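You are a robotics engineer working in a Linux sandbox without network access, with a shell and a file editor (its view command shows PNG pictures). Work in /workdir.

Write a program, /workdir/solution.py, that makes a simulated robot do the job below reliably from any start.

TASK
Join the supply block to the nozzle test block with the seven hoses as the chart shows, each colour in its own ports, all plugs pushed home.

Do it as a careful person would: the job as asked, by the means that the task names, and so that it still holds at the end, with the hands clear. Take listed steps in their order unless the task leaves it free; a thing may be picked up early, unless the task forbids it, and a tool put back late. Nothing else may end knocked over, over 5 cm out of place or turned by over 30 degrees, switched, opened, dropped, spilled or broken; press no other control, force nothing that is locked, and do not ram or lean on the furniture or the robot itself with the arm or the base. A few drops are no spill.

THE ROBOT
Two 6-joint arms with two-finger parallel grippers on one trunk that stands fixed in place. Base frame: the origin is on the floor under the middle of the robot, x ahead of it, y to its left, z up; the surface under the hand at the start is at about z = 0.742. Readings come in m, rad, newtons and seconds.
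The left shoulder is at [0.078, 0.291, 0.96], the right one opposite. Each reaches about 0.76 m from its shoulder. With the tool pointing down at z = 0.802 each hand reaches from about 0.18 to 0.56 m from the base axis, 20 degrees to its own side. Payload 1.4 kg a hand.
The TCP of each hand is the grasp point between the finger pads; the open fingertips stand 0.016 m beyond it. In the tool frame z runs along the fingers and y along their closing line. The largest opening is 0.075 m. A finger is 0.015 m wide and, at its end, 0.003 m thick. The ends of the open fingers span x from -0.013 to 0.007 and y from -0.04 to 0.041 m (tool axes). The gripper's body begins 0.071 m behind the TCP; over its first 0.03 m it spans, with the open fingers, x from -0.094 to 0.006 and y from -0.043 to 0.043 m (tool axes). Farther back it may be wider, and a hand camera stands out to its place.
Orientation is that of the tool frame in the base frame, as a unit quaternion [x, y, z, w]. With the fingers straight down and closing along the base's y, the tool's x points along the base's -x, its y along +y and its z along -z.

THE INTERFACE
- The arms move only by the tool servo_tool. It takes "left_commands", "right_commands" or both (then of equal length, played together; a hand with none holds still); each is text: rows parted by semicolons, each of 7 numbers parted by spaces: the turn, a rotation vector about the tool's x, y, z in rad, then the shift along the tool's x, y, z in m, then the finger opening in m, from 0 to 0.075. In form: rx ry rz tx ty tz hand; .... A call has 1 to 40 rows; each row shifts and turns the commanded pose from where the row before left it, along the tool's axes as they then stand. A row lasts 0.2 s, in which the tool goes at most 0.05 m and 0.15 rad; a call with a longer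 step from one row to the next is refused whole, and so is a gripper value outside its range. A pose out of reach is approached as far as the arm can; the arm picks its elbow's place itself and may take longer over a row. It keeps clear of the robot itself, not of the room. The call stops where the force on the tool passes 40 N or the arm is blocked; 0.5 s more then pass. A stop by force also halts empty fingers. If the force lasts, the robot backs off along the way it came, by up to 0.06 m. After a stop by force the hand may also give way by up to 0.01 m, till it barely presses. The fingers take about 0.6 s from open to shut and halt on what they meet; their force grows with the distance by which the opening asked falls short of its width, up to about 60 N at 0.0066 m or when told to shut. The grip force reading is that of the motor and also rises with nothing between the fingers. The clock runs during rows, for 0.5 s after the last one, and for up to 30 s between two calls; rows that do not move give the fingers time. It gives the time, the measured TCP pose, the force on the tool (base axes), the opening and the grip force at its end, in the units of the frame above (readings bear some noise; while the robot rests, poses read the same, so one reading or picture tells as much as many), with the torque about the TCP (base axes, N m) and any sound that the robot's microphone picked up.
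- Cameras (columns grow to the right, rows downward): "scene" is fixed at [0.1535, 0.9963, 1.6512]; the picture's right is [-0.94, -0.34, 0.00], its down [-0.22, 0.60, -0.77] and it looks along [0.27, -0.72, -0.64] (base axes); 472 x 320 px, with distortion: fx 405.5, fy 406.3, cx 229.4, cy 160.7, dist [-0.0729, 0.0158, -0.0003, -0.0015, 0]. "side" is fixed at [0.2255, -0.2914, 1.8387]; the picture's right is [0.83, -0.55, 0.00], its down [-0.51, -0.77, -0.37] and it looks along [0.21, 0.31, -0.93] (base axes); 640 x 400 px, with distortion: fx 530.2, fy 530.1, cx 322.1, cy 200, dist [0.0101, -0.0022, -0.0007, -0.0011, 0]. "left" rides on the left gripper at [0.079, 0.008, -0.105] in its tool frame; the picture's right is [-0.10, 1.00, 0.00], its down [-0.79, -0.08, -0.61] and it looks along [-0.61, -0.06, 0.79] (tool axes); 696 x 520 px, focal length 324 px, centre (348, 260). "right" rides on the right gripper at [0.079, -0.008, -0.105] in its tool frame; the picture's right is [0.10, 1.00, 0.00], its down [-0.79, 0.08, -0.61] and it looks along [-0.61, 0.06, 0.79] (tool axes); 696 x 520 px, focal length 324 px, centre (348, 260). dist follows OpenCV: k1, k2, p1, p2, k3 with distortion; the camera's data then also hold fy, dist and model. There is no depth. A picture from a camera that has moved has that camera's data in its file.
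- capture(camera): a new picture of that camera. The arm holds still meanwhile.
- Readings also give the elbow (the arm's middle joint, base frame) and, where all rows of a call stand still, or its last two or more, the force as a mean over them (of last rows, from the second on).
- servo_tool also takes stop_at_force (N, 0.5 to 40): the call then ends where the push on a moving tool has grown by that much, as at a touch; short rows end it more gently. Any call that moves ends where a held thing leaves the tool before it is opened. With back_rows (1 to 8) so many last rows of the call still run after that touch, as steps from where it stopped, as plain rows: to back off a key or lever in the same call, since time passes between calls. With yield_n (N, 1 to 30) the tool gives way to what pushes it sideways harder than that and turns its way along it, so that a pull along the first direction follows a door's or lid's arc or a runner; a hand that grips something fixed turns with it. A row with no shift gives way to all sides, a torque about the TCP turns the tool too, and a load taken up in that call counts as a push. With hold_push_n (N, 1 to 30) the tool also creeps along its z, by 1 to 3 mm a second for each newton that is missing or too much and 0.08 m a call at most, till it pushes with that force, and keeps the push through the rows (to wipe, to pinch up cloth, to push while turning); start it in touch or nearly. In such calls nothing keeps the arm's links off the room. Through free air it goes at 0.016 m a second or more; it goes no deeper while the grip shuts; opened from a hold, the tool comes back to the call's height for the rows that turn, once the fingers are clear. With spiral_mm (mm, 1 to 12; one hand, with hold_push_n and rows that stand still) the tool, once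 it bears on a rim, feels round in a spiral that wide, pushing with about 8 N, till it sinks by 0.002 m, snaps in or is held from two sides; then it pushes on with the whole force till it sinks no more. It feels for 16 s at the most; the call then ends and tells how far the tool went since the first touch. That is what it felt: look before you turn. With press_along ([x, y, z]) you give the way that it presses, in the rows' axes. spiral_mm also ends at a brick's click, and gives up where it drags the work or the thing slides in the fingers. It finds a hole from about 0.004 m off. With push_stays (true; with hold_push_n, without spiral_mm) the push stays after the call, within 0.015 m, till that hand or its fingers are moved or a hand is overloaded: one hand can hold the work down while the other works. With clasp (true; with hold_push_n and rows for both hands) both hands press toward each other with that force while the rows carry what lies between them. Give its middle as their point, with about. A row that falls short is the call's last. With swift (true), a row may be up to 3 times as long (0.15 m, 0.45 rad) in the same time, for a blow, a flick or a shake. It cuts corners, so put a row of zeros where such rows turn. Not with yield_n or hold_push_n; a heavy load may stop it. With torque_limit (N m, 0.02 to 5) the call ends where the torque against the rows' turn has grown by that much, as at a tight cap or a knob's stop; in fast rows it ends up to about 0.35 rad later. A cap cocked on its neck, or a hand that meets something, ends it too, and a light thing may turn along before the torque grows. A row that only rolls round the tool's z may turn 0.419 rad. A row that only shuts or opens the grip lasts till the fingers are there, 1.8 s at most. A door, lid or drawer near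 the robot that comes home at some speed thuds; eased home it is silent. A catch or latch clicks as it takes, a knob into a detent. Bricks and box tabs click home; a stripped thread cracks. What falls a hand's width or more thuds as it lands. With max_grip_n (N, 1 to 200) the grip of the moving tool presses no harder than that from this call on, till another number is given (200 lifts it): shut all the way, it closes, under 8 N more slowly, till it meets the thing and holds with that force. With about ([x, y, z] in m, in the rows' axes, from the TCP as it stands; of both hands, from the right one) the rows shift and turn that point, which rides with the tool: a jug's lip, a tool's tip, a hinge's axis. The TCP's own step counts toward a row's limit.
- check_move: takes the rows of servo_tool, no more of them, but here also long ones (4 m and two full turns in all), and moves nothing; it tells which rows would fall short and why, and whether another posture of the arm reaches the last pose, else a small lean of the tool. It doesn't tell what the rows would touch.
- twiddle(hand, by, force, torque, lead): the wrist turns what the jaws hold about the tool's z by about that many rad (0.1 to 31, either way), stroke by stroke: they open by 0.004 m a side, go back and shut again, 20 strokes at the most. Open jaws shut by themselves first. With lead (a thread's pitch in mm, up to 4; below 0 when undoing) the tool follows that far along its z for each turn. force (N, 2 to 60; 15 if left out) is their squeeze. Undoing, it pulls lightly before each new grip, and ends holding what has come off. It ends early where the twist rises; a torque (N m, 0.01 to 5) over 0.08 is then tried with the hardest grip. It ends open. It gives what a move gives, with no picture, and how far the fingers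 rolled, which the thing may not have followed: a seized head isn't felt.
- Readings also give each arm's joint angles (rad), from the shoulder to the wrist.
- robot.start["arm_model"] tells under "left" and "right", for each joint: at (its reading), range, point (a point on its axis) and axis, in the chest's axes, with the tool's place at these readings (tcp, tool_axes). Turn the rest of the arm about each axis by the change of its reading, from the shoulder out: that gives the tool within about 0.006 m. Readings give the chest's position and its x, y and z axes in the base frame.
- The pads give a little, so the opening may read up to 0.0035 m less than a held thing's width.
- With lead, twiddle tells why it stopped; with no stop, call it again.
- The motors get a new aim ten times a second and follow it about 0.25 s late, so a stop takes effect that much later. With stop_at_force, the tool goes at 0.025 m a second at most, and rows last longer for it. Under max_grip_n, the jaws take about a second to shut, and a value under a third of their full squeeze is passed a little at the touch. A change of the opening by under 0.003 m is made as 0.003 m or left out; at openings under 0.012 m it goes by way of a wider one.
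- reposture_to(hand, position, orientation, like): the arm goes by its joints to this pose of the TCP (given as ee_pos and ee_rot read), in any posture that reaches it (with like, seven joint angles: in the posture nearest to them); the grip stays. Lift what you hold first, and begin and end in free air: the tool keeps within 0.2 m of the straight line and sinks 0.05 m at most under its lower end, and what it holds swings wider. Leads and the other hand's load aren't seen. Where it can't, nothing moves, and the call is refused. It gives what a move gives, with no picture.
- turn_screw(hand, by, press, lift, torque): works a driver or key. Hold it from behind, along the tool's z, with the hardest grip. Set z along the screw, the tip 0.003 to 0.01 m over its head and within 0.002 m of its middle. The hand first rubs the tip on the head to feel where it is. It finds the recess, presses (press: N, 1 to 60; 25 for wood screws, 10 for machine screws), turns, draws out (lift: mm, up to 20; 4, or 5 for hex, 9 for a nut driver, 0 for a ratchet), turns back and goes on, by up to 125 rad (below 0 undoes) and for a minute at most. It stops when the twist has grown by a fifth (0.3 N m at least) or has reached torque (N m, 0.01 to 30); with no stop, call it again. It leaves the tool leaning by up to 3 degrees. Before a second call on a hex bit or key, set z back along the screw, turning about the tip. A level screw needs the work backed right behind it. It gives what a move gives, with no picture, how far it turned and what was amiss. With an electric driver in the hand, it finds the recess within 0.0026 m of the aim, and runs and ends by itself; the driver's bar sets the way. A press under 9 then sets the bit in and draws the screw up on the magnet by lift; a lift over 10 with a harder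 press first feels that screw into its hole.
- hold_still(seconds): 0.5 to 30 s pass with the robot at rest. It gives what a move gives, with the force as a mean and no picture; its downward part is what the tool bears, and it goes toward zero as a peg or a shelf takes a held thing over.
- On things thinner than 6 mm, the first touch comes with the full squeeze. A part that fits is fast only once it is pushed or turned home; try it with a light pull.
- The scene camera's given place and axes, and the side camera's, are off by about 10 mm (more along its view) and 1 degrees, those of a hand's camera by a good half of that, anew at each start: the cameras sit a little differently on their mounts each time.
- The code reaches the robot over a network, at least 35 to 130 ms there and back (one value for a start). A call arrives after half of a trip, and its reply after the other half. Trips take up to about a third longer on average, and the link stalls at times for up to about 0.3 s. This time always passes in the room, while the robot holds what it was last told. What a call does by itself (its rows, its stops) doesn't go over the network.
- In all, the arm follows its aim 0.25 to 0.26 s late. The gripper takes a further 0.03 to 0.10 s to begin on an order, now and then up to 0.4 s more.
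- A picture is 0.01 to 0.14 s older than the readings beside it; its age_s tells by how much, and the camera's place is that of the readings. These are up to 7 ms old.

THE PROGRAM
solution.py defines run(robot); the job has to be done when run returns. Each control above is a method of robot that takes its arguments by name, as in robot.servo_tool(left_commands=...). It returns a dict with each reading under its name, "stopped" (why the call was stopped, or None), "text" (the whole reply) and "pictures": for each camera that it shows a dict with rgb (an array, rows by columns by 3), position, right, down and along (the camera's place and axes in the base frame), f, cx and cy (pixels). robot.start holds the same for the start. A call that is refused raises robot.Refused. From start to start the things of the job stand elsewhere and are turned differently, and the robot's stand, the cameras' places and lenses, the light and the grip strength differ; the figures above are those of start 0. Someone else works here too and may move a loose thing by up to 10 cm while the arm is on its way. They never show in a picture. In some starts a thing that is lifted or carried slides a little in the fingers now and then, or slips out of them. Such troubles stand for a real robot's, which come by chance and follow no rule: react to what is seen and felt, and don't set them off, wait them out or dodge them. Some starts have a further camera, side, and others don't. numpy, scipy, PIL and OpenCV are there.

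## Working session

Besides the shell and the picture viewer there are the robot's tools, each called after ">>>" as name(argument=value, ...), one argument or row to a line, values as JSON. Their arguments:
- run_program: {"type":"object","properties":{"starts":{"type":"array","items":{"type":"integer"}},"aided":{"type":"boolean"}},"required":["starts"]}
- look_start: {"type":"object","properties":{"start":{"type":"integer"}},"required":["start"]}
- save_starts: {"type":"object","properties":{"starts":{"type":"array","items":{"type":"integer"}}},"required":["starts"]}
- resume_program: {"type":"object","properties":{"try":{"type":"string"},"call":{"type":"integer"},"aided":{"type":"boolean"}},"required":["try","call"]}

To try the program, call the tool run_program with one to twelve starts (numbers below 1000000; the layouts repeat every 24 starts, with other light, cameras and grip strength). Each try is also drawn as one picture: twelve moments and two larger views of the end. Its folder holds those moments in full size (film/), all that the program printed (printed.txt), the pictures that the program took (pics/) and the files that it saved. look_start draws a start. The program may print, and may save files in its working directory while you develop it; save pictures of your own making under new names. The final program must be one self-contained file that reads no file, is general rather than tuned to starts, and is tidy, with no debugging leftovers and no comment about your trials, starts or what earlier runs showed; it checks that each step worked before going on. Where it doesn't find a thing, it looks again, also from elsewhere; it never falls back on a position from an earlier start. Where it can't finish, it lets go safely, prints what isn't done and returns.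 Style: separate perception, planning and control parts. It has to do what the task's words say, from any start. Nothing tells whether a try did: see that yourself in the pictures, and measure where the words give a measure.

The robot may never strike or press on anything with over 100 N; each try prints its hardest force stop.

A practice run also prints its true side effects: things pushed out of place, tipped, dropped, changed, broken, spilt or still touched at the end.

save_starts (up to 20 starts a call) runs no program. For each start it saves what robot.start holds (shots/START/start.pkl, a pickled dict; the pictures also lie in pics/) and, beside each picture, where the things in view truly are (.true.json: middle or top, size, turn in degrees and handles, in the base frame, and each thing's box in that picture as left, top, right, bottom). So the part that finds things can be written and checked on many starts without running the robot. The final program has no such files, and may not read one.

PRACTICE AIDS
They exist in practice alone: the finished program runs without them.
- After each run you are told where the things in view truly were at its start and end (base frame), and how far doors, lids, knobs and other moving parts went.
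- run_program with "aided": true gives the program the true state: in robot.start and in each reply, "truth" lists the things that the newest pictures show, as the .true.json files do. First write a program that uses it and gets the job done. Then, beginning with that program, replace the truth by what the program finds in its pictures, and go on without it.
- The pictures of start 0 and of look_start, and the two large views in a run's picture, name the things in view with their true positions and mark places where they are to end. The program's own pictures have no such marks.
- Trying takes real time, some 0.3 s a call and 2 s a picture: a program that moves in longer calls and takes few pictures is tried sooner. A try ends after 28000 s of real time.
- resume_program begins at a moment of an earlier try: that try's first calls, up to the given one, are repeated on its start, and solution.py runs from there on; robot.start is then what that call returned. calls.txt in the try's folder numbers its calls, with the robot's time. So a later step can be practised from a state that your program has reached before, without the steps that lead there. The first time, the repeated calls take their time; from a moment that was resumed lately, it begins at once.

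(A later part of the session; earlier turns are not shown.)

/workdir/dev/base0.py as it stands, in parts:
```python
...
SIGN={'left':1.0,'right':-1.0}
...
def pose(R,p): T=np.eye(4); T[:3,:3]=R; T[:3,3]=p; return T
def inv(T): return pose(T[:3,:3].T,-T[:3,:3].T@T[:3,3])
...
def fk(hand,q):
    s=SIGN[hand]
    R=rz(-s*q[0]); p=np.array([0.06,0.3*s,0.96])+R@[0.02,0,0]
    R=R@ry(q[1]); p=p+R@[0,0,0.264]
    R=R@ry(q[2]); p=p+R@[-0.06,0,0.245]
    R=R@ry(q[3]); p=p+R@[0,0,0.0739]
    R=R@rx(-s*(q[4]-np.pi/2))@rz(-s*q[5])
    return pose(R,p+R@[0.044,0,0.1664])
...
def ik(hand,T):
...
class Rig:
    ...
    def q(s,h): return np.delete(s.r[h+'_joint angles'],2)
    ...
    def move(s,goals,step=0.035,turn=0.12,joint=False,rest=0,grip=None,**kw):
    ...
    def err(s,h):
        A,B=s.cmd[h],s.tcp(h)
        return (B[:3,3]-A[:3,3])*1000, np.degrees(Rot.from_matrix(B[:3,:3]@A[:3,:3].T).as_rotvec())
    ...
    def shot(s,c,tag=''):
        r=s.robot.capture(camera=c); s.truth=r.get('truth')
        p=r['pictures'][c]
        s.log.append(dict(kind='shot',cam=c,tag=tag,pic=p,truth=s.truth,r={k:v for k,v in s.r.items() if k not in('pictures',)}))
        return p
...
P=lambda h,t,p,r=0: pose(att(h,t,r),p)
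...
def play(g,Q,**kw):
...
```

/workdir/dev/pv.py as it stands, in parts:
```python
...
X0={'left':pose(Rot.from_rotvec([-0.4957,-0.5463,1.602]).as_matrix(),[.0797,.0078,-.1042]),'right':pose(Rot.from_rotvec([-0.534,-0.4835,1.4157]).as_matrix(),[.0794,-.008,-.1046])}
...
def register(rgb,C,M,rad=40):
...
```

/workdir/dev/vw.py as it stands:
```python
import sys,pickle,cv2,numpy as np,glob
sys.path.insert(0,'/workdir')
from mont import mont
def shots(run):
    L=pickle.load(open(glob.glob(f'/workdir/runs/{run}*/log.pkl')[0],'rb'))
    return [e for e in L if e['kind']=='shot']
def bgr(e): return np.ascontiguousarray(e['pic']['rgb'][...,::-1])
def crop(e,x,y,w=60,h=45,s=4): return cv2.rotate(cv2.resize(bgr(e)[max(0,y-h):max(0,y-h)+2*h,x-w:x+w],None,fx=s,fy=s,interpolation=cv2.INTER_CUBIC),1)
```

View /workdir/start0/pics/000_side.png

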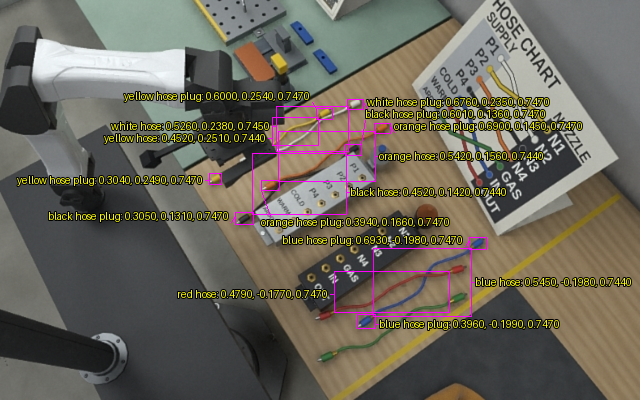

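```bash
cd /workdir && cat mont.py; ls runs/010_start15 runs/010_start15/pics | head -60; cat runs/010_start15/out.txt | tail -50; cat runs/010_start15/calls.txt | cut -c1-150 | head -70
```

```text
import sys,cv2,numpy as np
def mont(files,cols,out,scale=1.0,crop=None,labels=None):
    ims=[]
    for i,f in enumerate(files):
        im=cv2.imread(f) if isinstance(f,str) else f
        if crop: im=im[crop[1]:crop[3],crop[0]:crop[2]]
        im=cv2.resize(im,None,fx=scale,fy=scale,interpolation=cv2.INTER_AREA if scale<1 else cv2.INTER_CUBIC)
        if labels: cv2.putText(im,str(labels[i]),(4,16),0,0.55,(255,0,255),2)
        ims.append(im)
    h=max(i.shape[0] for i in ims);w=max(i.shape[1] for i in ims)
    rows=(len(ims)+cols-1)//cols
    M=np.zeros((rows*h,cols*w,3),np.uint8)
    for k,im in enumerate(ims):
        M[k//cols*h:k//cols*h+im.shape[0],k%cols*w:k%cols*w+im.shape[1]]=im
    cv2.imwrite(out,M)
runs/010_start15:
calls.txt
film
film.png
log.pkl
out.txt
pics
printed.txt
solution.py

runs/010_start15/pics:
051_left.json
051_left.png
059_left.json
059_left.png
076_left.json
076_left.png
servo left t55 p [0.4058, 0.0565, 0.8274] err [3.9 2.5 2.7] [ 0.7 -1.   0.5] F [1.3, 0.9, -0.2] w 0.0122 52.8 
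    white [([0.423, 0.056, 0.8], 22.0, 5), ([0.602, -0.028, 0.757], 113.0, 39)]
 left t56 p [0.4057, 0.056, 0.8251] err [3.8 2.  3.4] [ 0.7 -0.8  0.5] F [0.0, 0.6, 0.5] w 0.0122 52.6 
    white [([0.423, 0.056, 0.798], 22.0, 5), ([0.602, -0.028, 0.757], 113.0, 40)]
 left t56 p [0.4064, 0.0557, 0.8235] err [4.5 1.7 4.8] [ 0.6 -1.1  0.5] F [0.4, 0.9, 1.3] w 0.0122 53.5 
    white [([0.424, 0.056, 0.796], 22.0, 5), ([0.607, -0.026, 0.757], 117.0, 42)]
 left t57 p [0.4067, 0.0555, 0.8225] err [4.8 1.5 6.8] [ 0.5 -1.1  0.4] F [-2.5, 2.1, 4.7] w 0.0122 53.0 
    white [([0.424, 0.055, 0.796], 22.0, 5), ([0.606, -0.025, 0.756], 117.0, 44)]
 left t58 p [0.4065, 0.0555, 0.8221] err [4.6 1.5 9.4] [ 0.4 -1.3  0.5] F [-3.2, 2.7, 5.3] w 0.0122 53.3 
    white [([0.424, 0.055, 0.796], 22.0, 5), ([0.606, -0.025, 0.756], 117.0, 44)]
 left t58 p [0.4068, 0.056, 0.8214] err [ 4.9  2.  11.7] [ 0.3 -1.5  0.6] F [-7.2, 4.0, 9.2] w 0.0122 52.9 
    white [([0.424, 0.055, 0.796], 22.0, 4), ([0.607, -0.025, 0.756], 117.0, 42)]
 left t59 p [0.4066, 0.0557, 0.821] err [ 4.7  1.7 14.3] [ 0.3 -1.5  0.6] F [-7.3, 4.4, 11.9] w 0.0122 53.3 
    white [([0.424, 0.055, 0.795], 22.0, 4), ([0.606, -0.025, 0.756], 117.0, 45)]
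 left t60 p [0.4067, 0.0548, 0.8206] err [ 4.8  0.8 16.9] [-0.1 -1.8  0.6] F [-7.2, 5.4, 12.9] w 0.0122 53.1 
    white [([0.425, 0.055, 0.795], 22.0, 6), ([0.607, -0.025, 0.756], 119.0, 43)]
 left t61 p [0.4088, 0.055, 0.8199] err [ 6.9  1.  19.2] [-0.5 -2.1  0.8] F [-8.7, 5.3, 15.5] w 0.0122 52.7 
    white [([0.426, 0.054, 0.795], 22.0, 9), ([0.622, -0.01, 0.755], 124.0, 48)]
 left t62 p [0.412, 0.0506, 0.818] err [10.1 -3.4 25.3] [-1.4 -3.3  0.4] F [-8.1, 5.1, 15.0] w 0.0122 52.7 
    white [([0.429, 0.051, 0.794], 24.0, 21), ([0.646, 0.022, 0.754], 128.0, 52)]
 left t62 p [0.4164, 0.0467, 0.8147] err [14.5 -7.3 30. ] [-2.6 -4.6  0.1] F [-7.6, 4.2, 10.8] w 0.0122 53.2 
    white [([0.432, 0.047, 0.792], 26.0, 37), ([0.671, -0.002, 0.751], 111.0, 64)]
 left t63 p [0.4194, 0.0445, 0.811] err [17.5 -9.5 34.3] [-3.3 -5.6  0.1] F [-6.7, 4.3, 13.8] w 0.0122 52.4 
    white [([0.435, 0.045, 0.79], 29.0, 49), ([0.684, -0.015, 0.751], 104.0, 65)]
 left t64 p [0.421, 0.0425, 0.8081] err [ 19.1 -11.5  39.4] [-3.8 -6.1 -0. ] F [-8.6, 6.0, 15.9] w 0.0122 53.8 
    white [([0.436, 0.044, 0.788], 31.0, 57), ([0.687, -0.018, 0.75], 103.0, 65)]
 left t65 p [0.4223, 0.0418, 0.8054] err [ 20.4 -12.2  44.7] [-3.9 -6.5 -0. ] F [-13.6, 9.3, 23.2] w 0.0122 53.0 
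    white [([0.437, 0.043, 0.786], 33.0, 62), ([0.687, -0.018, 0.75], 103.0, 65)]
 left t65 p [0.4311, 0.0352, 0.8049] err [ 29.2 -18.8  52.2] [-5.5 -8.7 -0.2] F [-4.9, 4.0, 14.0] w 0.0126 53.3 
    white [([0.447, 0.036, 0.786], 34.0, 64), ([0.688, -0.019, 0.751], 105.0, 63)]
t: 65.4
left_ee_pos: [0.4311, 0.0352, 0.8049]
left_ee_rot: [0.33, 0.79, -0.196, 0.479]
left_wrist_force: [-4.9, 4.0, 14.0]
left_wrist_torque: [0.26, 0.33, 0.02]
left_grip_width: 0.0126
left_grasp_force: 53.3
left_joint angles: [0.559, 0.555, 0.0, 2.388, -0.878, 1.37, -0.113]
left_elbow: [0.1949, 0.216, 1.1841]
right_ee_pos: [0.3288, -0.0996, 0.8373]
right_ee_rot: [-0.175, 0.962, 0.036, 0.207]
right_wrist_force: [0.5, 1.0, -0.6]
right_wrist_torque: [0.02, 0.04, 0.02]
right_grip_width: 0.0751
right_grasp_force: 0.0
right_joint angles: [0.667, 0.199, 0.0, 2.218, 0.321, 1.698, 0.281]
right_elbow: [0.117, -0.2549, 1.219]
left joints allow a turn about the tool's z of: [1.92, -2.269]
chest position: [-0.0004, -0.0, 0.96]
chest axes: [[1.0, 0.0, 0.0003], [0.0, 1.0, -0.0001], [-0.0003, 0.0001, 1.0]]
1 4.4 s servo_tool
2 4.4 s capture
3 5.8 s servo_tool
4 5.9 s capture
5 7.1 s servo_tool
6 8.2 s servo_tool
7 9.4 s servo_tool
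8 10.6 s servo_tool
9 11.7 s servo_tool
10 12.9 s servo_tool
11 14.0 s servo_tool
12 15.2 s servo_tool
13 16.4 s servo_tool
14 16.4 s capture
15 17.6 s servo_tool
16 19.4 s servo_tool
17 20.9 s servo_tool
18 24.5 s servo_tool
19 25.7 s servo_tool
20 26.6 s servo_tool
21 27.6 s servo_tool
22 27.6 s capture
23 27.7 s capture
24 29.1 s servo_tool
25 30.5 s servo_tool
26 31.8 s servo_tool
27 33.2 s servo_tool
28 34.6 s servo_tool
29 36.4 s servo_tool
30 37.8 s servo_tool
31 39.2 s servo_tool
32 40.5 s servo_tool
33 41.9 s servo_tool
34 43.2 s servo_tool
35 43.3 s capture
36 44.7 s servo_tool
37 45.9 s servo_tool
38 47.2 s servo_tool
39 47.3 s capture
40 49.7 s servo_tool
41 50.8 s servo_tool
42 51.8 s servo_tool
43 52.8 s servo_tool
44 53.7 s servo_tool
45 54.7 s servo_tool
46 54.7 s capture
47 55.5 s servo_tool
48 56.3 s servo_tool
49 57.0 s servo_tool
50 57.8 s servo_tool
51 58.5 s servo_tool
52 59.3 s servo_tool
53 60.1 s servo_tool
54 60.8 s servo_tool
55 61.6 s servo_tool
56 62.4 s servo_tool
57 63.1 s servo_tool
58 63.9 s servo_tool
59 64.7 s servo_tool
60 65.4 s servo_tool
61 65.5 s capture
```

View /workdir/shots/15/pics/000_left.png

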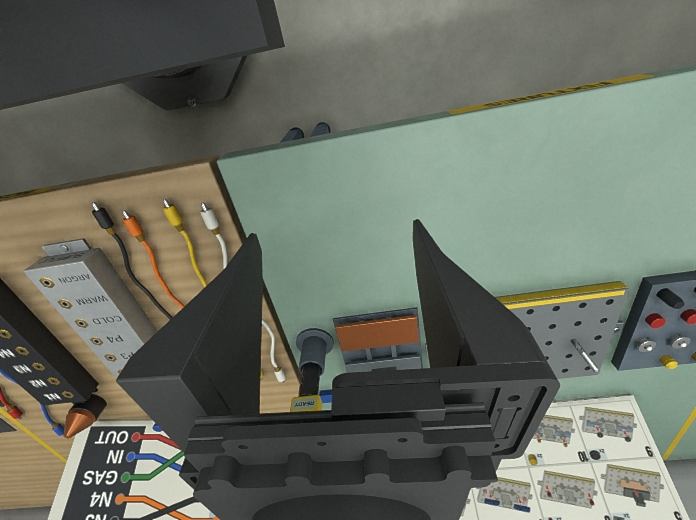

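```bash
cd /workdir && cat > dev/e6.py <<'EOF'
def main(g):
    FR=np.array([.005,.01,.008,.02,.02,.01])
    Q={h:ik(h,P(-45*SIGN[h],45,(.46,.09*SIGN[h],.90))) for h in SIGN}
    g.move({h:fk(h,Q[h]) for h in SIGN},joint=True)
    for a in list(np.arange(1,9)*.35)+list(2.8-np.arange(1,17)*.35)+list(-2.8+np.arange(1,17)*.35)+[2.8]*3+[-2.8,2.8,-2,2,-1.5,1.5,-1,1,0]:
        play(g,{h:[Q[h]+a*FR] for h in SIGN})
        print('%5.2f'%a,*[((g.q(h)-Q[h])*1000).round().astype(int) for h in SIGN],'|',*[((g.q(h)-Q[h]-a*FR)*1000).round().astype(int) for h in SIGN],g.r['left_wrist_force'])
    rng=np.random.default_rng(0)
    for name,pat in [('plain',[0,0]),('d1',[1.8,-1.6,1.4,-1.2,1,-.8,.6,0]),('d2',[1.6,1.6,-1.3,-1.3,1,1,-.7,-.7,0]),('d3',[2,-1.2,0])]:
        for i in range(4):
            d=rng.normal(size=6)*[.005,.005,.005,.015,.015,.015]
            play(g,{h:[Q[h]+d+a*FR for a in pat] for h in SIGN}); print(name,*[((g.q(h)-Q[h]-d)*1000).round().astype(int) for h in SIGN],*[g.err(h)[0].round(1) for h in SIGN])
EOF
cat dev/base0.py dev/e6.py > solution.py
```

```text
(no output)
```

>>> run_program(
  starts=[15,10],
)

```text
start 15: the program crashed; ended at 37 s after 45 calls; force stops 0; side effects: none; picture: runs/013_start15/film.png
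truly, at the start (base frame, m): white hose middle [0.462, 0.285, 0.744]; white hose plug middle [0.314, 0.285, 0.747], turned 90.0 degrees; white hose plug middle [0.61, 0.285, 0.747], turned 90.0 degrees; yellow hose middle [0.45, 0.246, 0.744]; yellow hose plug middle [0.302, 0.243, 0.747], turned 91.0 degrees; yellow hose plug middle [0.598, 0.249, 0.747], turned 91.0 degrees; orange hose middle [0.455, 0.187, 0.744]; orange hose plug middle [0.307, 0.187, 0.747], turned 90.0 degrees; orange hose plug middle [0.603, 0.188, 0.747], turned 90.0 degrees; black hose middle [0.439, 0.152, 0.744]; black hose plug middle [0.29, 0.156, 0.747], turned 89.0 degrees; black hose plug middle [0.587, 0.149, 0.747], turned 89.0 degrees; blue hose middle [0.554, -0.184, 0.744]; blue hose plug middle [0.407, -0.16, 0.747], turned 81.0 degrees; blue hose plug middle [0.701, -0.204, 0.747], turned 84.0 degrees; red hose middle [0.487, -0.225, 0.744]
truly, at the end (base frame, m): white hose middle [0.462, 0.285, 0.744]; white hose plug middle [0.314, 0.285, 0.747], turned 90.0 degrees; white hose plug middle [0.61, 0.285, 0.747], turned 90.0 degrees; yellow hose middle [0.45, 0.246, 0.744]; yellow hose plug middle [0.302, 0.243, 0.747], turned 91.0 degrees; yellow hose plug middle [0.598, 0.249, 0.747], turned 91.0 degrees; orange hose middle [0.455, 0.187, 0.744]; orange hose plug middle [0.307, 0.187, 0.747], turned 90.0 degrees; orange hose plug middle [0.603, 0.188, 0.747], turned 90.0 degrees; black hose middle [0.439, 0.152, 0.744]; black hose plug middle [0.29, 0.156, 0.747], turned 89.0 degrees; black hose plug middle [0.587, 0.149, 0.747], turned 89.0 degrees; blue hose middle [0.554, -0.184, 0.744]; blue hose plug middle [0.407, -0.16, 0.747], turned 81.0 degrees; blue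 hose plug middle [0.701, -0.204, 0.747], turned 84.0 degrees; red hose middle [0.487, -0.225, 0.744]
Traceback (most recent call last):
  File "solution.py", line 95, in run
    try: main(g)
         ~~~~^^^
  File "solution.py", line 117, in main
    play(g,{h:[Q[h]+a*FR] for h in SIGN})
    ~~~~^^^^^^^^^^^^^^^^^^^^^^^^^^^^^^^^^
  File "solution.py", line 106, in play
    g.r=g.robot.servo_tool(**{h+'_commands':g.rows(h,P,g.cmd[h]) for h,P in paths.items()},**kw)
        ~~~~~~~~~~~~~~~~~~^^^^^^^^^^^^^^^^^^^^^^^^^^^^^^^^^^^^^^^^^^^^^^^^^^^^^^^^^^^^^^^^^^^^^^
Refused: row 1 steps farther than a row can; nothing moved

start 10: the program crashed; ended at 37 s after 45 calls; force stops 0; side effects: none; picture: runs/013_start10/film.png
truly, at the start (base frame, m): white hose middle [0.403, 0.277, 0.744]; white hose plug middle [0.255, 0.273, 0.747], turned 92.0 degrees; white hose plug middle [0.551, 0.281, 0.747], turned 92.0 degrees; yellow hose middle [0.424, 0.237, 0.744]; yellow hose plug middle [0.275, 0.232, 0.747], turned 92.0 degrees; yellow hose plug middle [0.572, 0.241, 0.747], turned 92.0 degrees; orange hose middle [0.416, 0.19, 0.744]; orange hose plug middle [0.268, 0.196, 0.747], turned 88.0 degrees; orange hose plug middle [0.564, 0.184, 0.747], turned 88.0 degrees; black hose middle [0.429, 0.147, 0.744]; black hose plug middle [0.28, 0.14, 0.747], turned 92.0 degrees; black hose plug middle [0.577, 0.153, 0.747], turned 92.0 degrees; blue hose middle [0.385, -0.176, 0.744]; blue hose plug middle [0.237, -0.174, 0.747], turned 89.0 degrees; blue hose plug middle [0.533, -0.178, 0.747], turned 89.0 degrees; red hose middle [0.412, -0.209, 0.744]
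truly, at the end (base frame, m): white hose middle [0.403, 0.277, 0.744]; white hose plug middle [0.255, 0.273, 0.747], turned 92.0 degrees; white hose plug middle [0.551, 0.281, 0.747], turned 92.0 degrees; yellow hose middle [0.424, 0.237, 0.744]; yellow hose plug middle [0.275, 0.232, 0.747], turned 92.0 degrees; yellow hose plug middle [0.572, 0.241, 0.747], turned 92.0 degrees; orange hose middle [0.416, 0.19, 0.744]; orange hose plug middle [0.268, 0.196, 0.747], turned 88.0 degrees; orange hose plug middle [0.564, 0.184, 0.747], turned 88.0 degrees; black hose middle [0.429, 0.147, 0.744]; black hose plug middle [0.28, 0.14, 0.747], turned 92.0 degrees; black hose plug middle [0.577, 0.153, 0.747], turned 92.0 degrees; blue hose middle [0.385, -0.176, 0.744]; blue hose plug middle [0.237, -0.174, 0.747], turned 89.0 degrees; blue hose plug middle [0.533, -0.178, 0.747], turned 89.0 degrees; red hose middle [0.412, -0.209, 0.744]
Traceback (most recent call last):
  File "solution.py", line 95, in run
    try: main(g)
         ~~~~^^^
  File "solution.py", line 117, in main
    play(g,{h:[Q[h]+a*FR] for h in SIGN})
    ~~~~^^^^^^^^^^^^^^^^^^^^^^^^^^^^^^^^^
  File "solution.py", line 106, in play
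    g.r=g.robot.servo_tool(**{h+'_commands':g.rows(h,P,g.cmd[h]) for h,P in paths.items()},**kw)
        ~~~~~~~~~~~~~~~~~~^^^^^^^^^^^^^^^^^^^^^^^^^^^^^^^^^^^^^^^^^^^^^^^^^^^^^^^^^^^^^^^^^^^^^^
Refused: row 1 steps farther than a row can; nothing moved
```

```bash
cd /workdir && cat runs/013_start15/out.txt; echo; awk 'NR%2==0' runs/013_start10/out.txt | cut -d'|' -f2
```

```text
 0.35 [ 0 -4 12 -4  5  2] [ 0 -2  5  7  7  4] | [ -2  -8   9 -11  -2  -2] [-2 -6  2  0  0  0] [0.1, 0.2, 0.9]
 0.70 [ 0  4  8 14  8  4] [ 0 -1  6  8  7  5] | [-3 -3  2  0 -6 -3] [-3 -8  0 -6 -7 -2] [-4.8, 2.0, -0.5]
 1.05 [ 3  4  8 19 17  7] [ 3  4 12 12 15  9] | [-2 -7 -1 -2 -4 -4] [-2 -7  3 -9 -6 -2] [0.3, -0.2, 0.8]
 1.40 [ 5  6 17 22 22 12] [ 3  8 12 22 22 11] | [-2 -8  5 -6 -6 -2] [-4 -6  0 -6 -6 -3] [0.5, 0.4, 0.5]
 1.75 [ 7 10 19 28 29 18] [ 7  8 15 33 29 14] | [-2 -8  5 -7 -6  0] [ -2 -10   1  -2  -6  -4] [1.8, -0.4, 1.4]
 2.10 [ 7 13 20 33 31 19] [ 8 13 17 43 35 18] | [ -3  -8   3  -9 -11  -2] [-2 -8  0  1 -7 -3] [-0.1, 0.1, 0.6]
 2.45 [12 18 20 45 45 25] [ 8 17 20 50 42 23] | [ 0 -7  0 -4 -4  0] [-4 -8  0  1 -7 -2] [-3.7, 2.9, 0.6]
 2.80 [ 7 20 27 49 47 26] [12 20 22 52 52 25] | [-7 -8  4 -7 -9 -2] [-2 -8 -1 -4 -4 -3] [-5.0, 2.5, -0.2]
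 2.45 [10 22 26 52 47 26] [14 20 20 50 50 25] | [-2 -3  6  3 -2  1] [ 2 -5  0  1  1  0] [-2.2, -0.2, -1.0]
 2.10 [ 8 20 22 43 42 19] [10 18 22 47 45 21] | [-2 -1  5  1  0 -2] [ 0 -3  5  5  3  0] [0.8, -0.3, 0.2]
 1.75 [12 20 20 35 43 21] [10 20 15 45 35 19] | [3 2 6 0 8 3] [ 1  2  1 10  0  1] [-0.8, 1.5, -3.0]
 1.40 [ 8 20 19 33 35 16] [ 7 18 12 36 28 14] | [1 6 7 5 7 2] [0 4 0 8 0 0] [-0.2, -0.6, -0.4]
 1.05 [ 7 15 19 28 24 14] [ 7 17  8 29 28 14] | [ 2  4 10  7  3  3] [ 2  6 -1  8  7  3] [-0.6, -0.4, -0.1]
 0.70 [ 7 13 10 17 22  9] [ 7 13  6 21 19 11] | [4 6 4 3 8 2] [4 6 0 7 5 4] [0.8, -1.8, 0.8]
 0.35 [ 3 10 10  5  8  5] [ 5 10  5 17 12  7] | [ 1  6  7 -2  1  1] [ 3  6  2 10  5  3] [-0.7, -0.1, -0.4]
 0.00 [1 6 3 7 5 4] [3 6 1 5 7 4] | [1 6 3 7 5 4] [3 6 1 5 7 4] [4.2, -1.5, -1.3]
-0.35 [ 1  4  1 -2  0 -2] [ 1  3 -1  3 -2  0] | [3 7 3 5 7 1] [ 3  6  1 10  5  3] [0.0, 0.0, -1.2]
-0.70 [ 0  1 -4 -7 -5 -5] [ 0 -2 -4 -6 -5 -3] | [4 8 1 7 9 2] [4 5 1 8 9 4] [5.1, -2.0, -0.6]
-1.05 [ -2  -1  -4 -16 -18 -10] [ -4  -6  -8  -9 -14  -7] | [3 9 4 5 3 0] [ 1  4  0 12  7  3] [-0.2, 0.4, -0.6]
-1.40 [ -4  -9  -8 -23 -23 -14] [ -9  -9  -9 -20 -28 -10] | [3 5 3 5 5 0] [-2  5  2  8  0  4] [5.0, -3.3, -0.2]
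-1.75 [ -6  -8 -13 -28 -28 -21] [ -7 -13  -9 -32 -30 -12] | [ 3  9  1  7  7 -4] [2 4 5 3 5 5] [-2.0, 0.3, -0.2]
-2.10 [ -9 -13 -13 -37 -40 -21] [ -9 -18 -13 -33 -39 -15] | [2 8 3 5 2 0] [2 3 3 9 3 6] [-0.3, -0.7, -1.3]
-2.45 [-11 -18 -15 -47 -46 -24] [ -9 -20 -13 -44 -44 -19] | [1 6 4 2 3 0] [3 4 6 5 5 5] [3.1, -2.0, 0.5]
-2.80 [-11 -22 -18 -53 -51 -28] [-11 -23 -18 -49 -49 -22] | [3 6 4 3 5 0] [3 5 4 7 7 6] [1.2, -0.6, 0.0]
-2.45 [ -9 -22 -18 -49 -49 -26] [-13 -23 -18 -46 -51 -22] | [ 3  2  1  0  0 -2] [-1  1  1  3 -2  2] [0.1, 0.5, -2.8]
-2.10 [-13 -22 -16 -47 -49 -21] [-13 -23 -18 -40 -46 -21] | [-2 -1  0 -5 -7  0] [-2 -2 -2  2 -4  0] [3.8, -2.0, 0.1]
-1.75 [ -9 -22 -15 -39 -42 -21] [ -9 -23 -13 -39 -39 -17] | [ 0 -5 -1 -4 -7 -4] [ 0 -6  1 -4 -4  0] [0.0, 0.2, 0.4]
-1.40 [ -7 -20 -13 -33 -35 -17] [ -7 -22  -8 -30 -33 -14] | [ 0 -6 -2 -5 -7 -3] [ 0 -8  3 -2 -5  0] [-0.4, 1.1, -0.1]
-1.05 [ -6 -18  -9 -23 -25 -14] [ -7 -16  -8 -18 -26 -12] | [-1 -8 -1 -2 -4 -4] [-2 -6  0  3 -5 -2] [0.9, 0.8, 1.4]
-0.70 [ -6 -13  -6 -16 -21  -9] [ -4 -18  -1 -20 -18  -7] | [-2 -6 -1 -2 -7 -2] [  0 -11   4  -6  -4   0] [-1.1, -0.4, -1.3]
-0.35 [ -2 -11  -4 -13 -11  -5] [ -4 -13   1  -9 -12  -3] | [ 0 -8 -2 -6 -4 -2] [ -2 -10   3  -2  -5   0] [-0.1, 0.8, 0.8]
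 0.00 [-2 -8  1 -4 -9 -2] [ 0 -9  1  1 -2  0] | [-2 -8  1 -4 -9 -2] [ 0 -9  1  1 -2  0] [-0.4, -0.1, 0.0]
 0.35 [ 1 -4  5  0  1  5] [-2 -8  3  3 -2  4] | [-1 -8  2 -7 -6  1] [ -4 -12   0  -4  -9   0] [-0.4, 0.9, 0.2]
 0.70 [ 1  1  6 12 10  5] [ 1 -6 10 10  5  5] | [-2 -6  0 -2 -4 -2] [ -2 -13   4  -4  -9  -2] [-0.3, 1.1, -0.3]
 1.05 [ 1  1 12 15 14  9] [ 3 -1 10 19 12 11] | [ -4 -10   3  -6  -7  -2] [ -2 -12   1  -2  -9   0] [1.3, -0.3, 0.4]
 1.40 [ 5  6 15 26 22 14] [ 3  3 13 24 19 11] | [-2 -8  3 -2 -6  0] [ -4 -11   1  -4  -9  -3] [-4.7, 3.4, -0.2]
 1.75 [ 8 10 17 31 33 16] [ 3  4 17 33 28 14] | [-1 -8  3 -4 -2 -2] [ -6 -14   3  -2  -7  -4] [-0.5, 0.3, -0.3]
 2.10 [10 11 22 35 38 19] [ 8 11 20 38 35 18] | [  0 -10   5  -7  -4  -2] [ -2 -10   3  -4  -7  -3] [-3.8, 2.8, 1.4]
 2.45 [ 8 13 27 42 42 23] [ 8 17 22 47 40 21] | [ -4 -12   7  -7  -7  -2] [-4 -8  2 -2 -9 -4] [0.2, 0.6, 1.0]
 2.80 [12 15 31 49 54 25] [12 20 22 54 47 23] | [ -2 -13   8  -7  -2  -3] [-2 -8 -1 -2 -9 -5] [1.3, -0.9, 0.1]
 2.80 [14 15 29 49 54 25] [12 20 24 54 49 23] | [  0 -13   6  -7  -2  -3] [-2 -8  1 -2 -7 -5] [-1.2, -0.3, 0.8]
 2.80 [14 15 29 49 54 25] [12 20 24 54 49 23] | [  0 -13   6  -7  -2  -3] [-2 -8  1 -2 -7 -5] [0.2, -0.4, 0.6]
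 2.80 [14 15 31 49 54 25] [12 20 24 54 49 23] | [  0 -13   8  -7  -2  -3] [-2 -8  1 -2 -7 -5] [0.9, 0.7, -0.4]

 [-3 -8  0 -7 -6 -7] [ 4 -6 -1 -2 -2  0] [0.9, 0.4, 0.1]
 [-4 -6 -2 -4 -6 -2] [-2 -6  0 -2 -7 -5] [0.0, 0.1, 0.2]
 [-2 -4 -7 -4  0  0] [-2 -8  3 -6 -2 -2] [-0.5, 0.5, 0.7]
 [-7 -6  1 -4 -6 -3] [-2 -6 -1 -4 -6  0] [-3.5, 1.0, -0.6]
 [-2  1  5 -4  1  0] [2 1 0 1 1 2] [2.0, -0.4, 0.0]
 [-2  6  3  1  3 -2] [0 6 1 7 1 4] [0.6, -1.1, -0.8]
 [ 0 10 -3  8  7 -2] [4 8 0 5 7 2] [-1.2, -0.1, -1.0]
 [ 1  8 -2  7  5  4] [ 0  6 -1  8  3  5] [5.3, -2.7, -1.5]
 [0 8 3 5 3 2] [2 8 3 3 3 2] [0.9, 0.3, -0.3]
 [ 0  6  2  5  7 -1] [ 0  6  2 10  2  0] [-1.9, 0.0, -0.7]
 [ 0  8  1  9  3 -1] [0 5 1 7 3 0] [4.5, -1.9, -0.8]
 [1 6 6 2 7 0] [ 3  6  6  7 10  0] [0.3, 0.3, -1.1]
 [-2 -1  1 -4 -4 -1] [ 0 -1  1  0  0 -1] [3.6, -2.0, -0.8]
 [-6 -6  5 -5 -5 -5] [ 0 -6  5 -2 -2 -3] [-4.4, 2.3, -0.4]
 [-3 -8  3 -7 -4 -2] [ -5  -9   6  -2 -11  -3] [-0.2, 1.1, 0.1]
 [-6 -6 -2 -2 -9 -7] [-6 -9  5 -4 -4 -3] [-0.1, 0.9, 1.0]
 [-2 -4 -1  5  1 -3] [-2 -8  2  1 -4  2] [-3.8, 2.5, 0.9]
 [ -2 -10   3  -6   1  -5] [-4 -8  1 -2 -7 -2] [0.0, -0.5, 0.7]
 [-2 -4  2 -2 -2 -2] [ -2 -10   3   3  -2  -3] [-0.6, 0.7, 0.1]
 [-2 -6  3 -6  1 -3] [ -2 -11   3  -7  -4  -2] [-3.8, 2.8, -0.6]
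 [-2 -8  3 -6  0 -3] [ -2 -11   3  -7  -4  -2] [-0.7, 0.9, -0.8]
```

```bash
cd /workdir/dev && cat > d10.py <<'EOF'
from base0 import *
L=pickle.load(open('/workdir/runs/013_start15/log.pkl','rb'))
for e in L:
    r=e['r'];o=[]
    for h in SIGN:
        T=pose(Rot.from_quat(r[h+'_ee_rot']).as_matrix(),r[h+'_ee_pos']);q=ik(h,T)
        o+=[((q-ik(h,e['cmd'][h]))*1000).round().astype(int),((T[:3,3]-e['cmd'][h][:3,3])*1000).round(1)]
    print(*o,((np.delete(r[h+'_joint angles'],2)-q)*1000).round().astype(int))
EOF
python3 d10.py
```

```text
[-4 -8  7 -5  8 -1] [0.9 3.  1.3] [-1 -9  2  0  6  3] [ 0.6 -1.1  3.2] [ 1  0 -1  1  1 -1]
[ -3  -8   8 -11  -2  -3] [0.7 0.9 2.2] [-2 -6  0  0 -1  0] [ 0.6 -0.5  2.5] [0 0 2 0 1 0]
[-3 -4  0  2 -5 -3] [-0.1  0.6  1.4] [-3 -9  0 -6 -6 -1] [1.7 0.3 4.5] [ 0  0  0  1 -1 -1]
[-2 -6 -1 -1 -4 -4] [ 1.  -0.2  3.1] [-2 -8  5 -9 -6 -4] [0.9 0.5 3. ] [ 0  1 -2  1  0  2]
[-2 -8  4 -5 -7 -3] [ 0.1 -0.5  2.7] [-3 -6  0 -4 -5 -3] [ 1.6 -0.   3.4] [ 0  0  1 -2 -1  0]
[-2 -8  4 -7 -7 -1] [ 0.6 -0.7  2.9] [ -3 -10   1  -3  -7  -4] [ 1.1 -0.1  4.1] [ 2  0 -1  1  1  0]
[ -4  -8   3 -10 -12   0] [ 1.5 -0.8  3.6] [-2 -7 -1  1 -8 -4] [0.6 0.5 3.5] [ 0 -1  1  0  1  1]
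[-1 -5 -3  0 -7 -2] [ 1.1 -0.9  3.1] [-3 -8  0  2 -7 -2] [ 0.2 -0.1  3.1] [-1  0 -1  0  0  0]
[ -7  -8   5  -7 -10  -2] [1.1 1.  2.6] [-2 -8 -1 -5 -4 -3] [2.  0.8 4.4] [ 0  0  0  1  0 -1]
[-2 -4  6  3 -5  1] [-2.   1.2 -0.6] [ 1 -5  0  3  4  2] [-0.3 -0.2  1.4] [ 1  0  0 -2 -3 -1]
[-2 -1  6  1 -1 -1] [-1.6  1.3 -1.5] [-1 -2  4  4  1 -1] [-1.6 -1.5 -1. ] [ 1 -1  0  1  2  0]
[4 2 4 1 8 4] [-1.9  0.3 -2.8] [ 2  2  0 12  0  2] [-2.9 -0.2 -2.2] [-1  0  0 -1  0 -1]
[1 5 8 3 6 4] [-3.5  1.8 -5.7] [-2  4  0  9 -3 -1] [-2.  -1.1 -2.6] [ 2  0  0 -1  3  1]
[1 5 7 9 3 4] [-4.3  1.7 -5.8] [ 2  6 -1  8  8  3] [-1.6 -1.  -3.5] [ 0  0  0  0 -1  0]
[ 4  6  5  3 10  3] [-2.4  0.8 -4.7] [ 3  6 -1  8  5  4] [-1.9 -0.2 -3.4] [ 1 -1  1 -1 -1  0]
[1 8 4 2 1 1] [-2.2  0.4 -4.9] [ 3  6  0 12  4  4] [-2.9 -0.4 -4. ] [ 0  0  2 -2  1  0]
[1 7 2 8 4 3] [-2.2  1.1 -4.5] [4 6 0 7 8 5] [-1.7 -0.1 -3.3] [-1  0  1 -1 -2 -1]
[4 8 4 5 6 3] [-2.8  0.3 -5.7] [ 3  5  2 11  4  4] [-3.3 -0.6 -4.5] [ 0  1 -1  0  1 -1]
[3 8 2 7 9 2] [-2.2  0.9 -5.4] [ 4  4  1  8 10  4] [-2.2 -0.4 -3.4] [-1  1  0  1 -1  0]
[3 9 3 5 2 0] [-2.7  0.2 -5.9] [ 2  5 -1 12  6  5] [-2.4 -0.9 -3.9] [-1 -1  1  0  1 -1]
[3 4 5 5 5 0] [-2.4  0.6 -4.2] [-2  4  2  8 -2  5] [-2.  -1.5 -3.7] [ 1  0  0  0  2 -1]
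[ 3  9  1  8  7 -3] [-2.3  0.5 -5.7] [1 4 6 2 4 5] [-2.2 -1.  -4.5] [ 1  0 -1  1  1  0]
[2 8 3 7 1 0] [-2.5  0.4 -5.7] [ 2  2  4 10  5  6] [-2.9 -1.  -3.7] [ 0  1 -1  0 -2  0]
[ 2  6  4  2  3 -1] [-1.7  0.2 -4.5] [2 6 4 7 6 5] [-2.8 -0.7 -5.3] [ 1 -2  2 -2 -1  0]
[ 3  6  2  6  5 -1] [-1.9  0.2 -4.5] [3 5 2 8 5 3] [-2.4 -0.2 -4.5] [ 0 -1  2  0  2  3]
[ 3  2  1  0 -2 -3] [-1.1 -1.2 -1.1] [ 0  1  1  5 -2  1] [-1.3 -0.2 -1.4] [-1  0  0 -2  0  1]
[-3 -2  0 -5 -9 -1] [ 0.8 -0.4  1.7] [-1 -3  0  0 -2  1] [-0.1  0.1  1.2] [-2  0 -2  2 -2 -1]
[-1 -4 -1 -4 -6 -2] [ 0.8 -1.1  2.9] [ 0 -5  3 -5 -3  0] [-0.1  0.7  2.1] [ 0 -1 -2  1 -1  1]
[-1 -6 -2 -4 -7 -4] [ 1.1 -1.2  4. ] [  1 -10   4  -3  -5   0] [-0.6  1.   3.4] [-1  1 -1  2  0  0]
[-1 -7 -2  0 -5 -4] [ 0.6 -0.7  3.9] [-2 -6 -1  5 -7 -2] [-0.5  0.   2.7] [ 0  0  1 -1  2  0]
[-2 -6 -1 -1 -8 -2] [ 0.6 -0.6  3.2] [ -1 -11   7  -7  -4   0] [-0.2  0.3  3.6] [ 1  0 -3  2  0 -1]
[ 0 -7 -1 -6 -3 -1] [ 1.6 -1.1  4.4] [ -1 -10   1   1  -5  -1] [-0.3  0.2  3.7] [-1  0  2 -2  0  1]
[-2 -7  1 -4 -8  0] [ 0.5 -0.9  3.6] [  1 -10   1   1  -1   0] [-0.3  0.4  3.8] [-1  1 -1  0 -2  0]
[ 0 -8  2 -7 -6  1] [ 0.7 -1.3  3.9] [ -5 -12   1  -4 -10   1] [1.3 0.1 5.5] [ 1  0 -1  0  1  0]
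[-2 -5 -1  1 -4 -2] [ 0.6 -0.2  2.7] [ -2 -13   4  -4  -8   1] [0.2 0.4 4.7] [ 0 -1  0  1 -1 -3]
[-4 -9  2 -6 -8 -2] [1.2 0.  3.8] [ -1 -12   0   1  -7  -1] [0.4 0.8 5.3] [-1  0  2 -3 -2  1]
[-2 -8  4 -4 -6  1] [-0.2 -0.1  2.4] [ -4 -12   4  -6  -8  -3] [ 1.2 -0.3  4.7] [ 1  1 -2  3 -2 -1]
[ 0 -9  1 -3 -1 -2] [ 0.9 -0.3  3.6] [ -4 -13   2  -2  -7  -3] [ 1.1 -0.5  5.2] [-1 -1  0  1  0 -1]
[ -1 -10   5  -8  -3  -2] [ 0.9 -0.2  3.5] [ -3 -10   2  -2  -6  -3] [ 0.6 -0.   3.7] [ 0 -1  1 -2 -1 -1]
[ -4 -12   6  -7  -9  -2] [ 0.4 -0.   3.7] [-3 -8 -1  1 -9 -6] [0.7 0.2 3.5] [-1  0  3 -3 -1  2]
[ -1 -14   8  -8  -2  -3] [0.5 0.2 3.9] [-2 -8  0 -2 -7 -5] [1.  0.5 3.7] [ 0  0 -1  0 -2  0]
[  0 -12   7  -7  -2  -3] [ 0.3 -0.1  3.6] [-2 -8  0 -1 -8 -7] [1.  0.5 3.8] [ 0  0  1 -1  1  1]
[ -1 -13   7  -7  -2  -3] [0.2 0.  3.6] [-2 -8  0 -1 -8 -7] [1.  0.5 3.8] [ 0  0  1 -1  1  1]
[ -1 -13   7  -7  -2  -3] [0.2 0.  3.6] [-2 -8  0 -2 -7 -5] [1.  0.5 3.7] [0 0 1 0 0 0]
```

```bash
cd /workdir && cat > dev/e7.py <<'EOF'
def main(g):
    FR=np.array([.0025,.007,.0015,.0055,.0055,.002]);h='left'
    T0=P(-45,25,(.46,.05,.86))
    g.move({h:T0},joint=True)
    rng=np.random.default_rng(0);last=ik(h,T0)
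    for name in ['plain','ff','uni','dither']:
        for i in range(10):
            T=pose(np.eye(3),rng.normal(size=3)*.0015)@T0; q=ik(h,T)
            if name=='plain': Q=[q]
            if name=='ff': Q=[q+np.sign(q-last)*FR]
            if name=='uni': Q=[q-FR*np.array([3,2,4,2,2,3]),q]
            if name=='dither': Q=[q+a*FR for a in (2.5,-2.1,1.7,-1.3,.9,0)]
            last=q
            play(g,{h:Q}); g.shot(h,name); g.log[-1]['T']=T
EOF
cat dev/base0.py dev/e7.py > solution.py
```

```text
(no output)
```

>>> run_program(
  starts=[15],
)

```text
start 15: the program ran to its end; ended at 50 s after 81 calls; force stops 0; side effects: none; picture: runs/014_start15/film.png
truly, at the start (base frame, m): white hose middle [0.462, 0.285, 0.744]; white hose plug middle [0.314, 0.285, 0.747], turned 90.0 degrees; white hose plug middle [0.61, 0.285, 0.747], turned 90.0 degrees; yellow hose middle [0.45, 0.246, 0.744]; yellow hose plug middle [0.302, 0.243, 0.747], turned 91.0 degrees; yellow hose plug middle [0.598, 0.249, 0.747], turned 91.0 degrees; orange hose middle [0.455, 0.187, 0.744]; orange hose plug middle [0.307, 0.187, 0.747], turned 90.0 degrees; orange hose plug middle [0.603, 0.188, 0.747], turned 90.0 degrees; black hose middle [0.439, 0.152, 0.744]; black hose plug middle [0.29, 0.156, 0.747], turned 89.0 degrees; black hose plug middle [0.587, 0.149, 0.747], turned 89.0 degrees; blue hose middle [0.554, -0.184, 0.744]; blue hose plug middle [0.407, -0.16, 0.747], turned 81.0 degrees; blue hose plug middle [0.701, -0.204, 0.747], turned 84.0 degrees; red hose middle [0.487, -0.225, 0.744]
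truly, at the end (base frame, m): white hose middle [0.462, 0.285, 0.744]; white hose plug middle [0.314, 0.285, 0.747], turned 90.0 degrees; white hose plug middle [0.61, 0.285, 0.747], turned 90.0 degrees; yellow hose middle [0.45, 0.246, 0.744]; yellow hose plug middle [0.302, 0.243, 0.747], turned 91.0 degrees; yellow hose plug middle [0.598, 0.249, 0.747], turned 91.0 degrees; orange hose middle [0.455, 0.187, 0.744]; orange hose plug middle [0.307, 0.187, 0.747], turned 90.0 degrees; orange hose plug middle [0.603, 0.188, 0.747], turned 90.0 degrees; black hose middle [0.439, 0.152, 0.744]; black hose plug middle [0.29, 0.156, 0.747], turned 89.0 degrees; black hose plug middle [0.587, 0.149, 0.747], turned 89.0 degrees; blue hose middle [0.554, -0.184, 0.744]; blue hose plug middle [0.407, -0.16, 0.747], turned 81.0 degrees; blue hose plug middle [0.701, -0.204, 0.747], turned 84.0 degrees; red hose middle [0.487, -0.225, 0.744]
```

```bash
cd /workdir/dev && export OMP_NUM_THREADS=1 && cat > d11.py <<'EOF'
from base0 import *
from vw import *
exec(open('pv.py').read())
OFF=np.array([0.0125,0.0029,-0.0016,0.0867,0.0409,-0.06]);BASE=np.array([0.0184,-0.0053,-0.0054])
M=np.array([[.4585+.036*k,y-.002*.036*k,.774] for y in(.0569,-.0672) for k in range(-3,4)])
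S=shots('014');h='left';out={}
cv2.imwrite('../v/a.png',bgr(S[0]))
for e in S:
    q=np.delete(e['r'][h+'_joint angles'],2)
    C=pose(np.eye(3),BASE)@fk(h,q+OFF)@X0[h]
    C,K,U,r=register(e['pic']['rgb'],C,M)
    T=C@inv(X0[h])
    out.setdefault(e['tag'],[]).append(np.r_[T[:3,3]-e['T'][:3,3],np.array(e['r'][h+'_ee_pos'])-T[:3,3],len(K)/1000,r/1000]*1000)
m=np.mean(out['ff'],0)*[1,1,1,1,1,1,0,0]
for k,v in out.items(): print(k);print((np.array(v)-m).round(2));print('std',np.std(v,0).round(2))
EOF
python3 d11.py
```

```text
plain
[[ 1.3   2.28  1.75 -0.36 -0.31 -0.62 12.    0.06]
 [ 1.23  2.9   2.18 -0.46 -0.72 -0.63 12.    0.07]
 [ 0.33 -0.01  1.8  -0.06 -0.74 -0.14 12.    0.06]
 [ 0.98  2.49 -2.18 -0.55 -0.98 -0.09 12.    0.08]
 [ 0.18  3.27 -3.7  -0.46 -1.07 -0.24 13.    0.08]
 [ 0.1   2.34 -2.11 -1.17 -0.95 -0.72 12.    0.05]
 [-1.08 -0.32 -1.84 -0.11  0.33 -0.18 12.    0.05]
 [ 1.22 -0.03  2.53 -0.64 -0.89  0.04 12.    0.07]
 [ 1.29 -0.8   3.54  0.18  0.03 -0.53 12.    0.07]
 [ 1.8   1.28 -0.34 -0.58 -1.11  0.11 12.    0.07]]
std [0.8  1.43 2.37 0.35 0.47 0.28 0.3  0.01]
ff
[[ 0.62  1.22 -0.6   0.03 -0.43  0.33 12.    0.06]
 [-0.96 -0.13  0.22  0.28  0.69 -0.96 12.    0.06]
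 [ 0.84  0.28 -0.55 -0.63 -1.11  0.66 12.    0.05]
 [-0.78  0.95  0.23 -0.13  0.41 -0.81 12.    0.05]
 [ 0.32 -2.11  0.99  0.89  1.22  0.71 12.    0.08]
 [-1.12 -0.51 -0.34 -0.38 -0.4   0.29 12.    0.08]
 [-0.72 -2.08  0.7   0.44  0.88 -0.54 12.    0.06]
 [ 1.41  0.69 -0.81 -0.36 -1.11  0.62 12.    0.05]
 [ 1.46 -0.22  0.07  0.3   0.41  0.78 12.    0.06]
 [-1.08  1.9   0.07 -0.43 -0.55 -1.09 12.    0.04]]
std [0.99 1.25 0.55 0.45 0.79 0.72 0.   0.01]
uni
[[ 1.38  0.61 -0.43 -0.79 -0.88 -0.18 12.    0.08]
 [ 0.66 -1.11  0.49 -0.08 -0.31  0.49 12.    0.07]
 [-1.08 -1.74  1.93  0.23  0.93 -0.58 12.    0.07]
 [ 1.12  2.11 -1.21 -0.88 -0.91 -0.13 12.    0.04]
 [ 2.02 -0.58  3.88 -0.1  -0.42  0.08 13.    0.12]
 [ 1.8   1.4   0.21 -0.69 -1.24  0.28 12.    0.06]
 [-0.12 -1.    1.31  0.68  1.08 -0.5  12.    0.06]
 [ 1.86  1.55  3.22 -0.48 -1.2   0.21 12.    0.05]
 [ 0.89  0.38  0.46 -0.35 -0.85  0.27 12.    0.07]
 [ 0.89 -0.14  3.03 -0.7  -0.95 -0.57 12.    0.07]]
std [0.91 1.21 1.6  0.47 0.79 0.37 0.3  0.02]
dither
[[-0.26 -0.52  0.44  0.52  1.03 -0.39 12.    0.07]
 [-0.94  0.55 -1.52  0.37  1.15 -0.04 12.    0.07]
 [-0.56  0.32  0.34 -0.65 -1.07  0.17 12.    0.05]
 [-0.74  0.11 -0.4  -0.23 -0.39 -0.29 12.    0.05]
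 [-0.65  0.64 -0.27 -0.77 -0.96 -0.45 12.    0.07]
 [-2.16  0.47 -0.82 -0.09  0.17 -0.01 12.    0.04]
 [-1.49  0.55  0.62 -0.    0.55 -0.55 12.    0.08]
 [-0.59  0.23 -0.9   0.16 -0.04  0.09 12.    0.04]
 [-1.17 -0.06  1.38  0.16  0.38 -0.21 12.    0.07]
 [-0.9  -0.84 -0.34  0.55  0.45  0.08 12.    0.06]]
std [0.52 0.47 0.81 0.43 0.71 0.24 0.   0.01]
```

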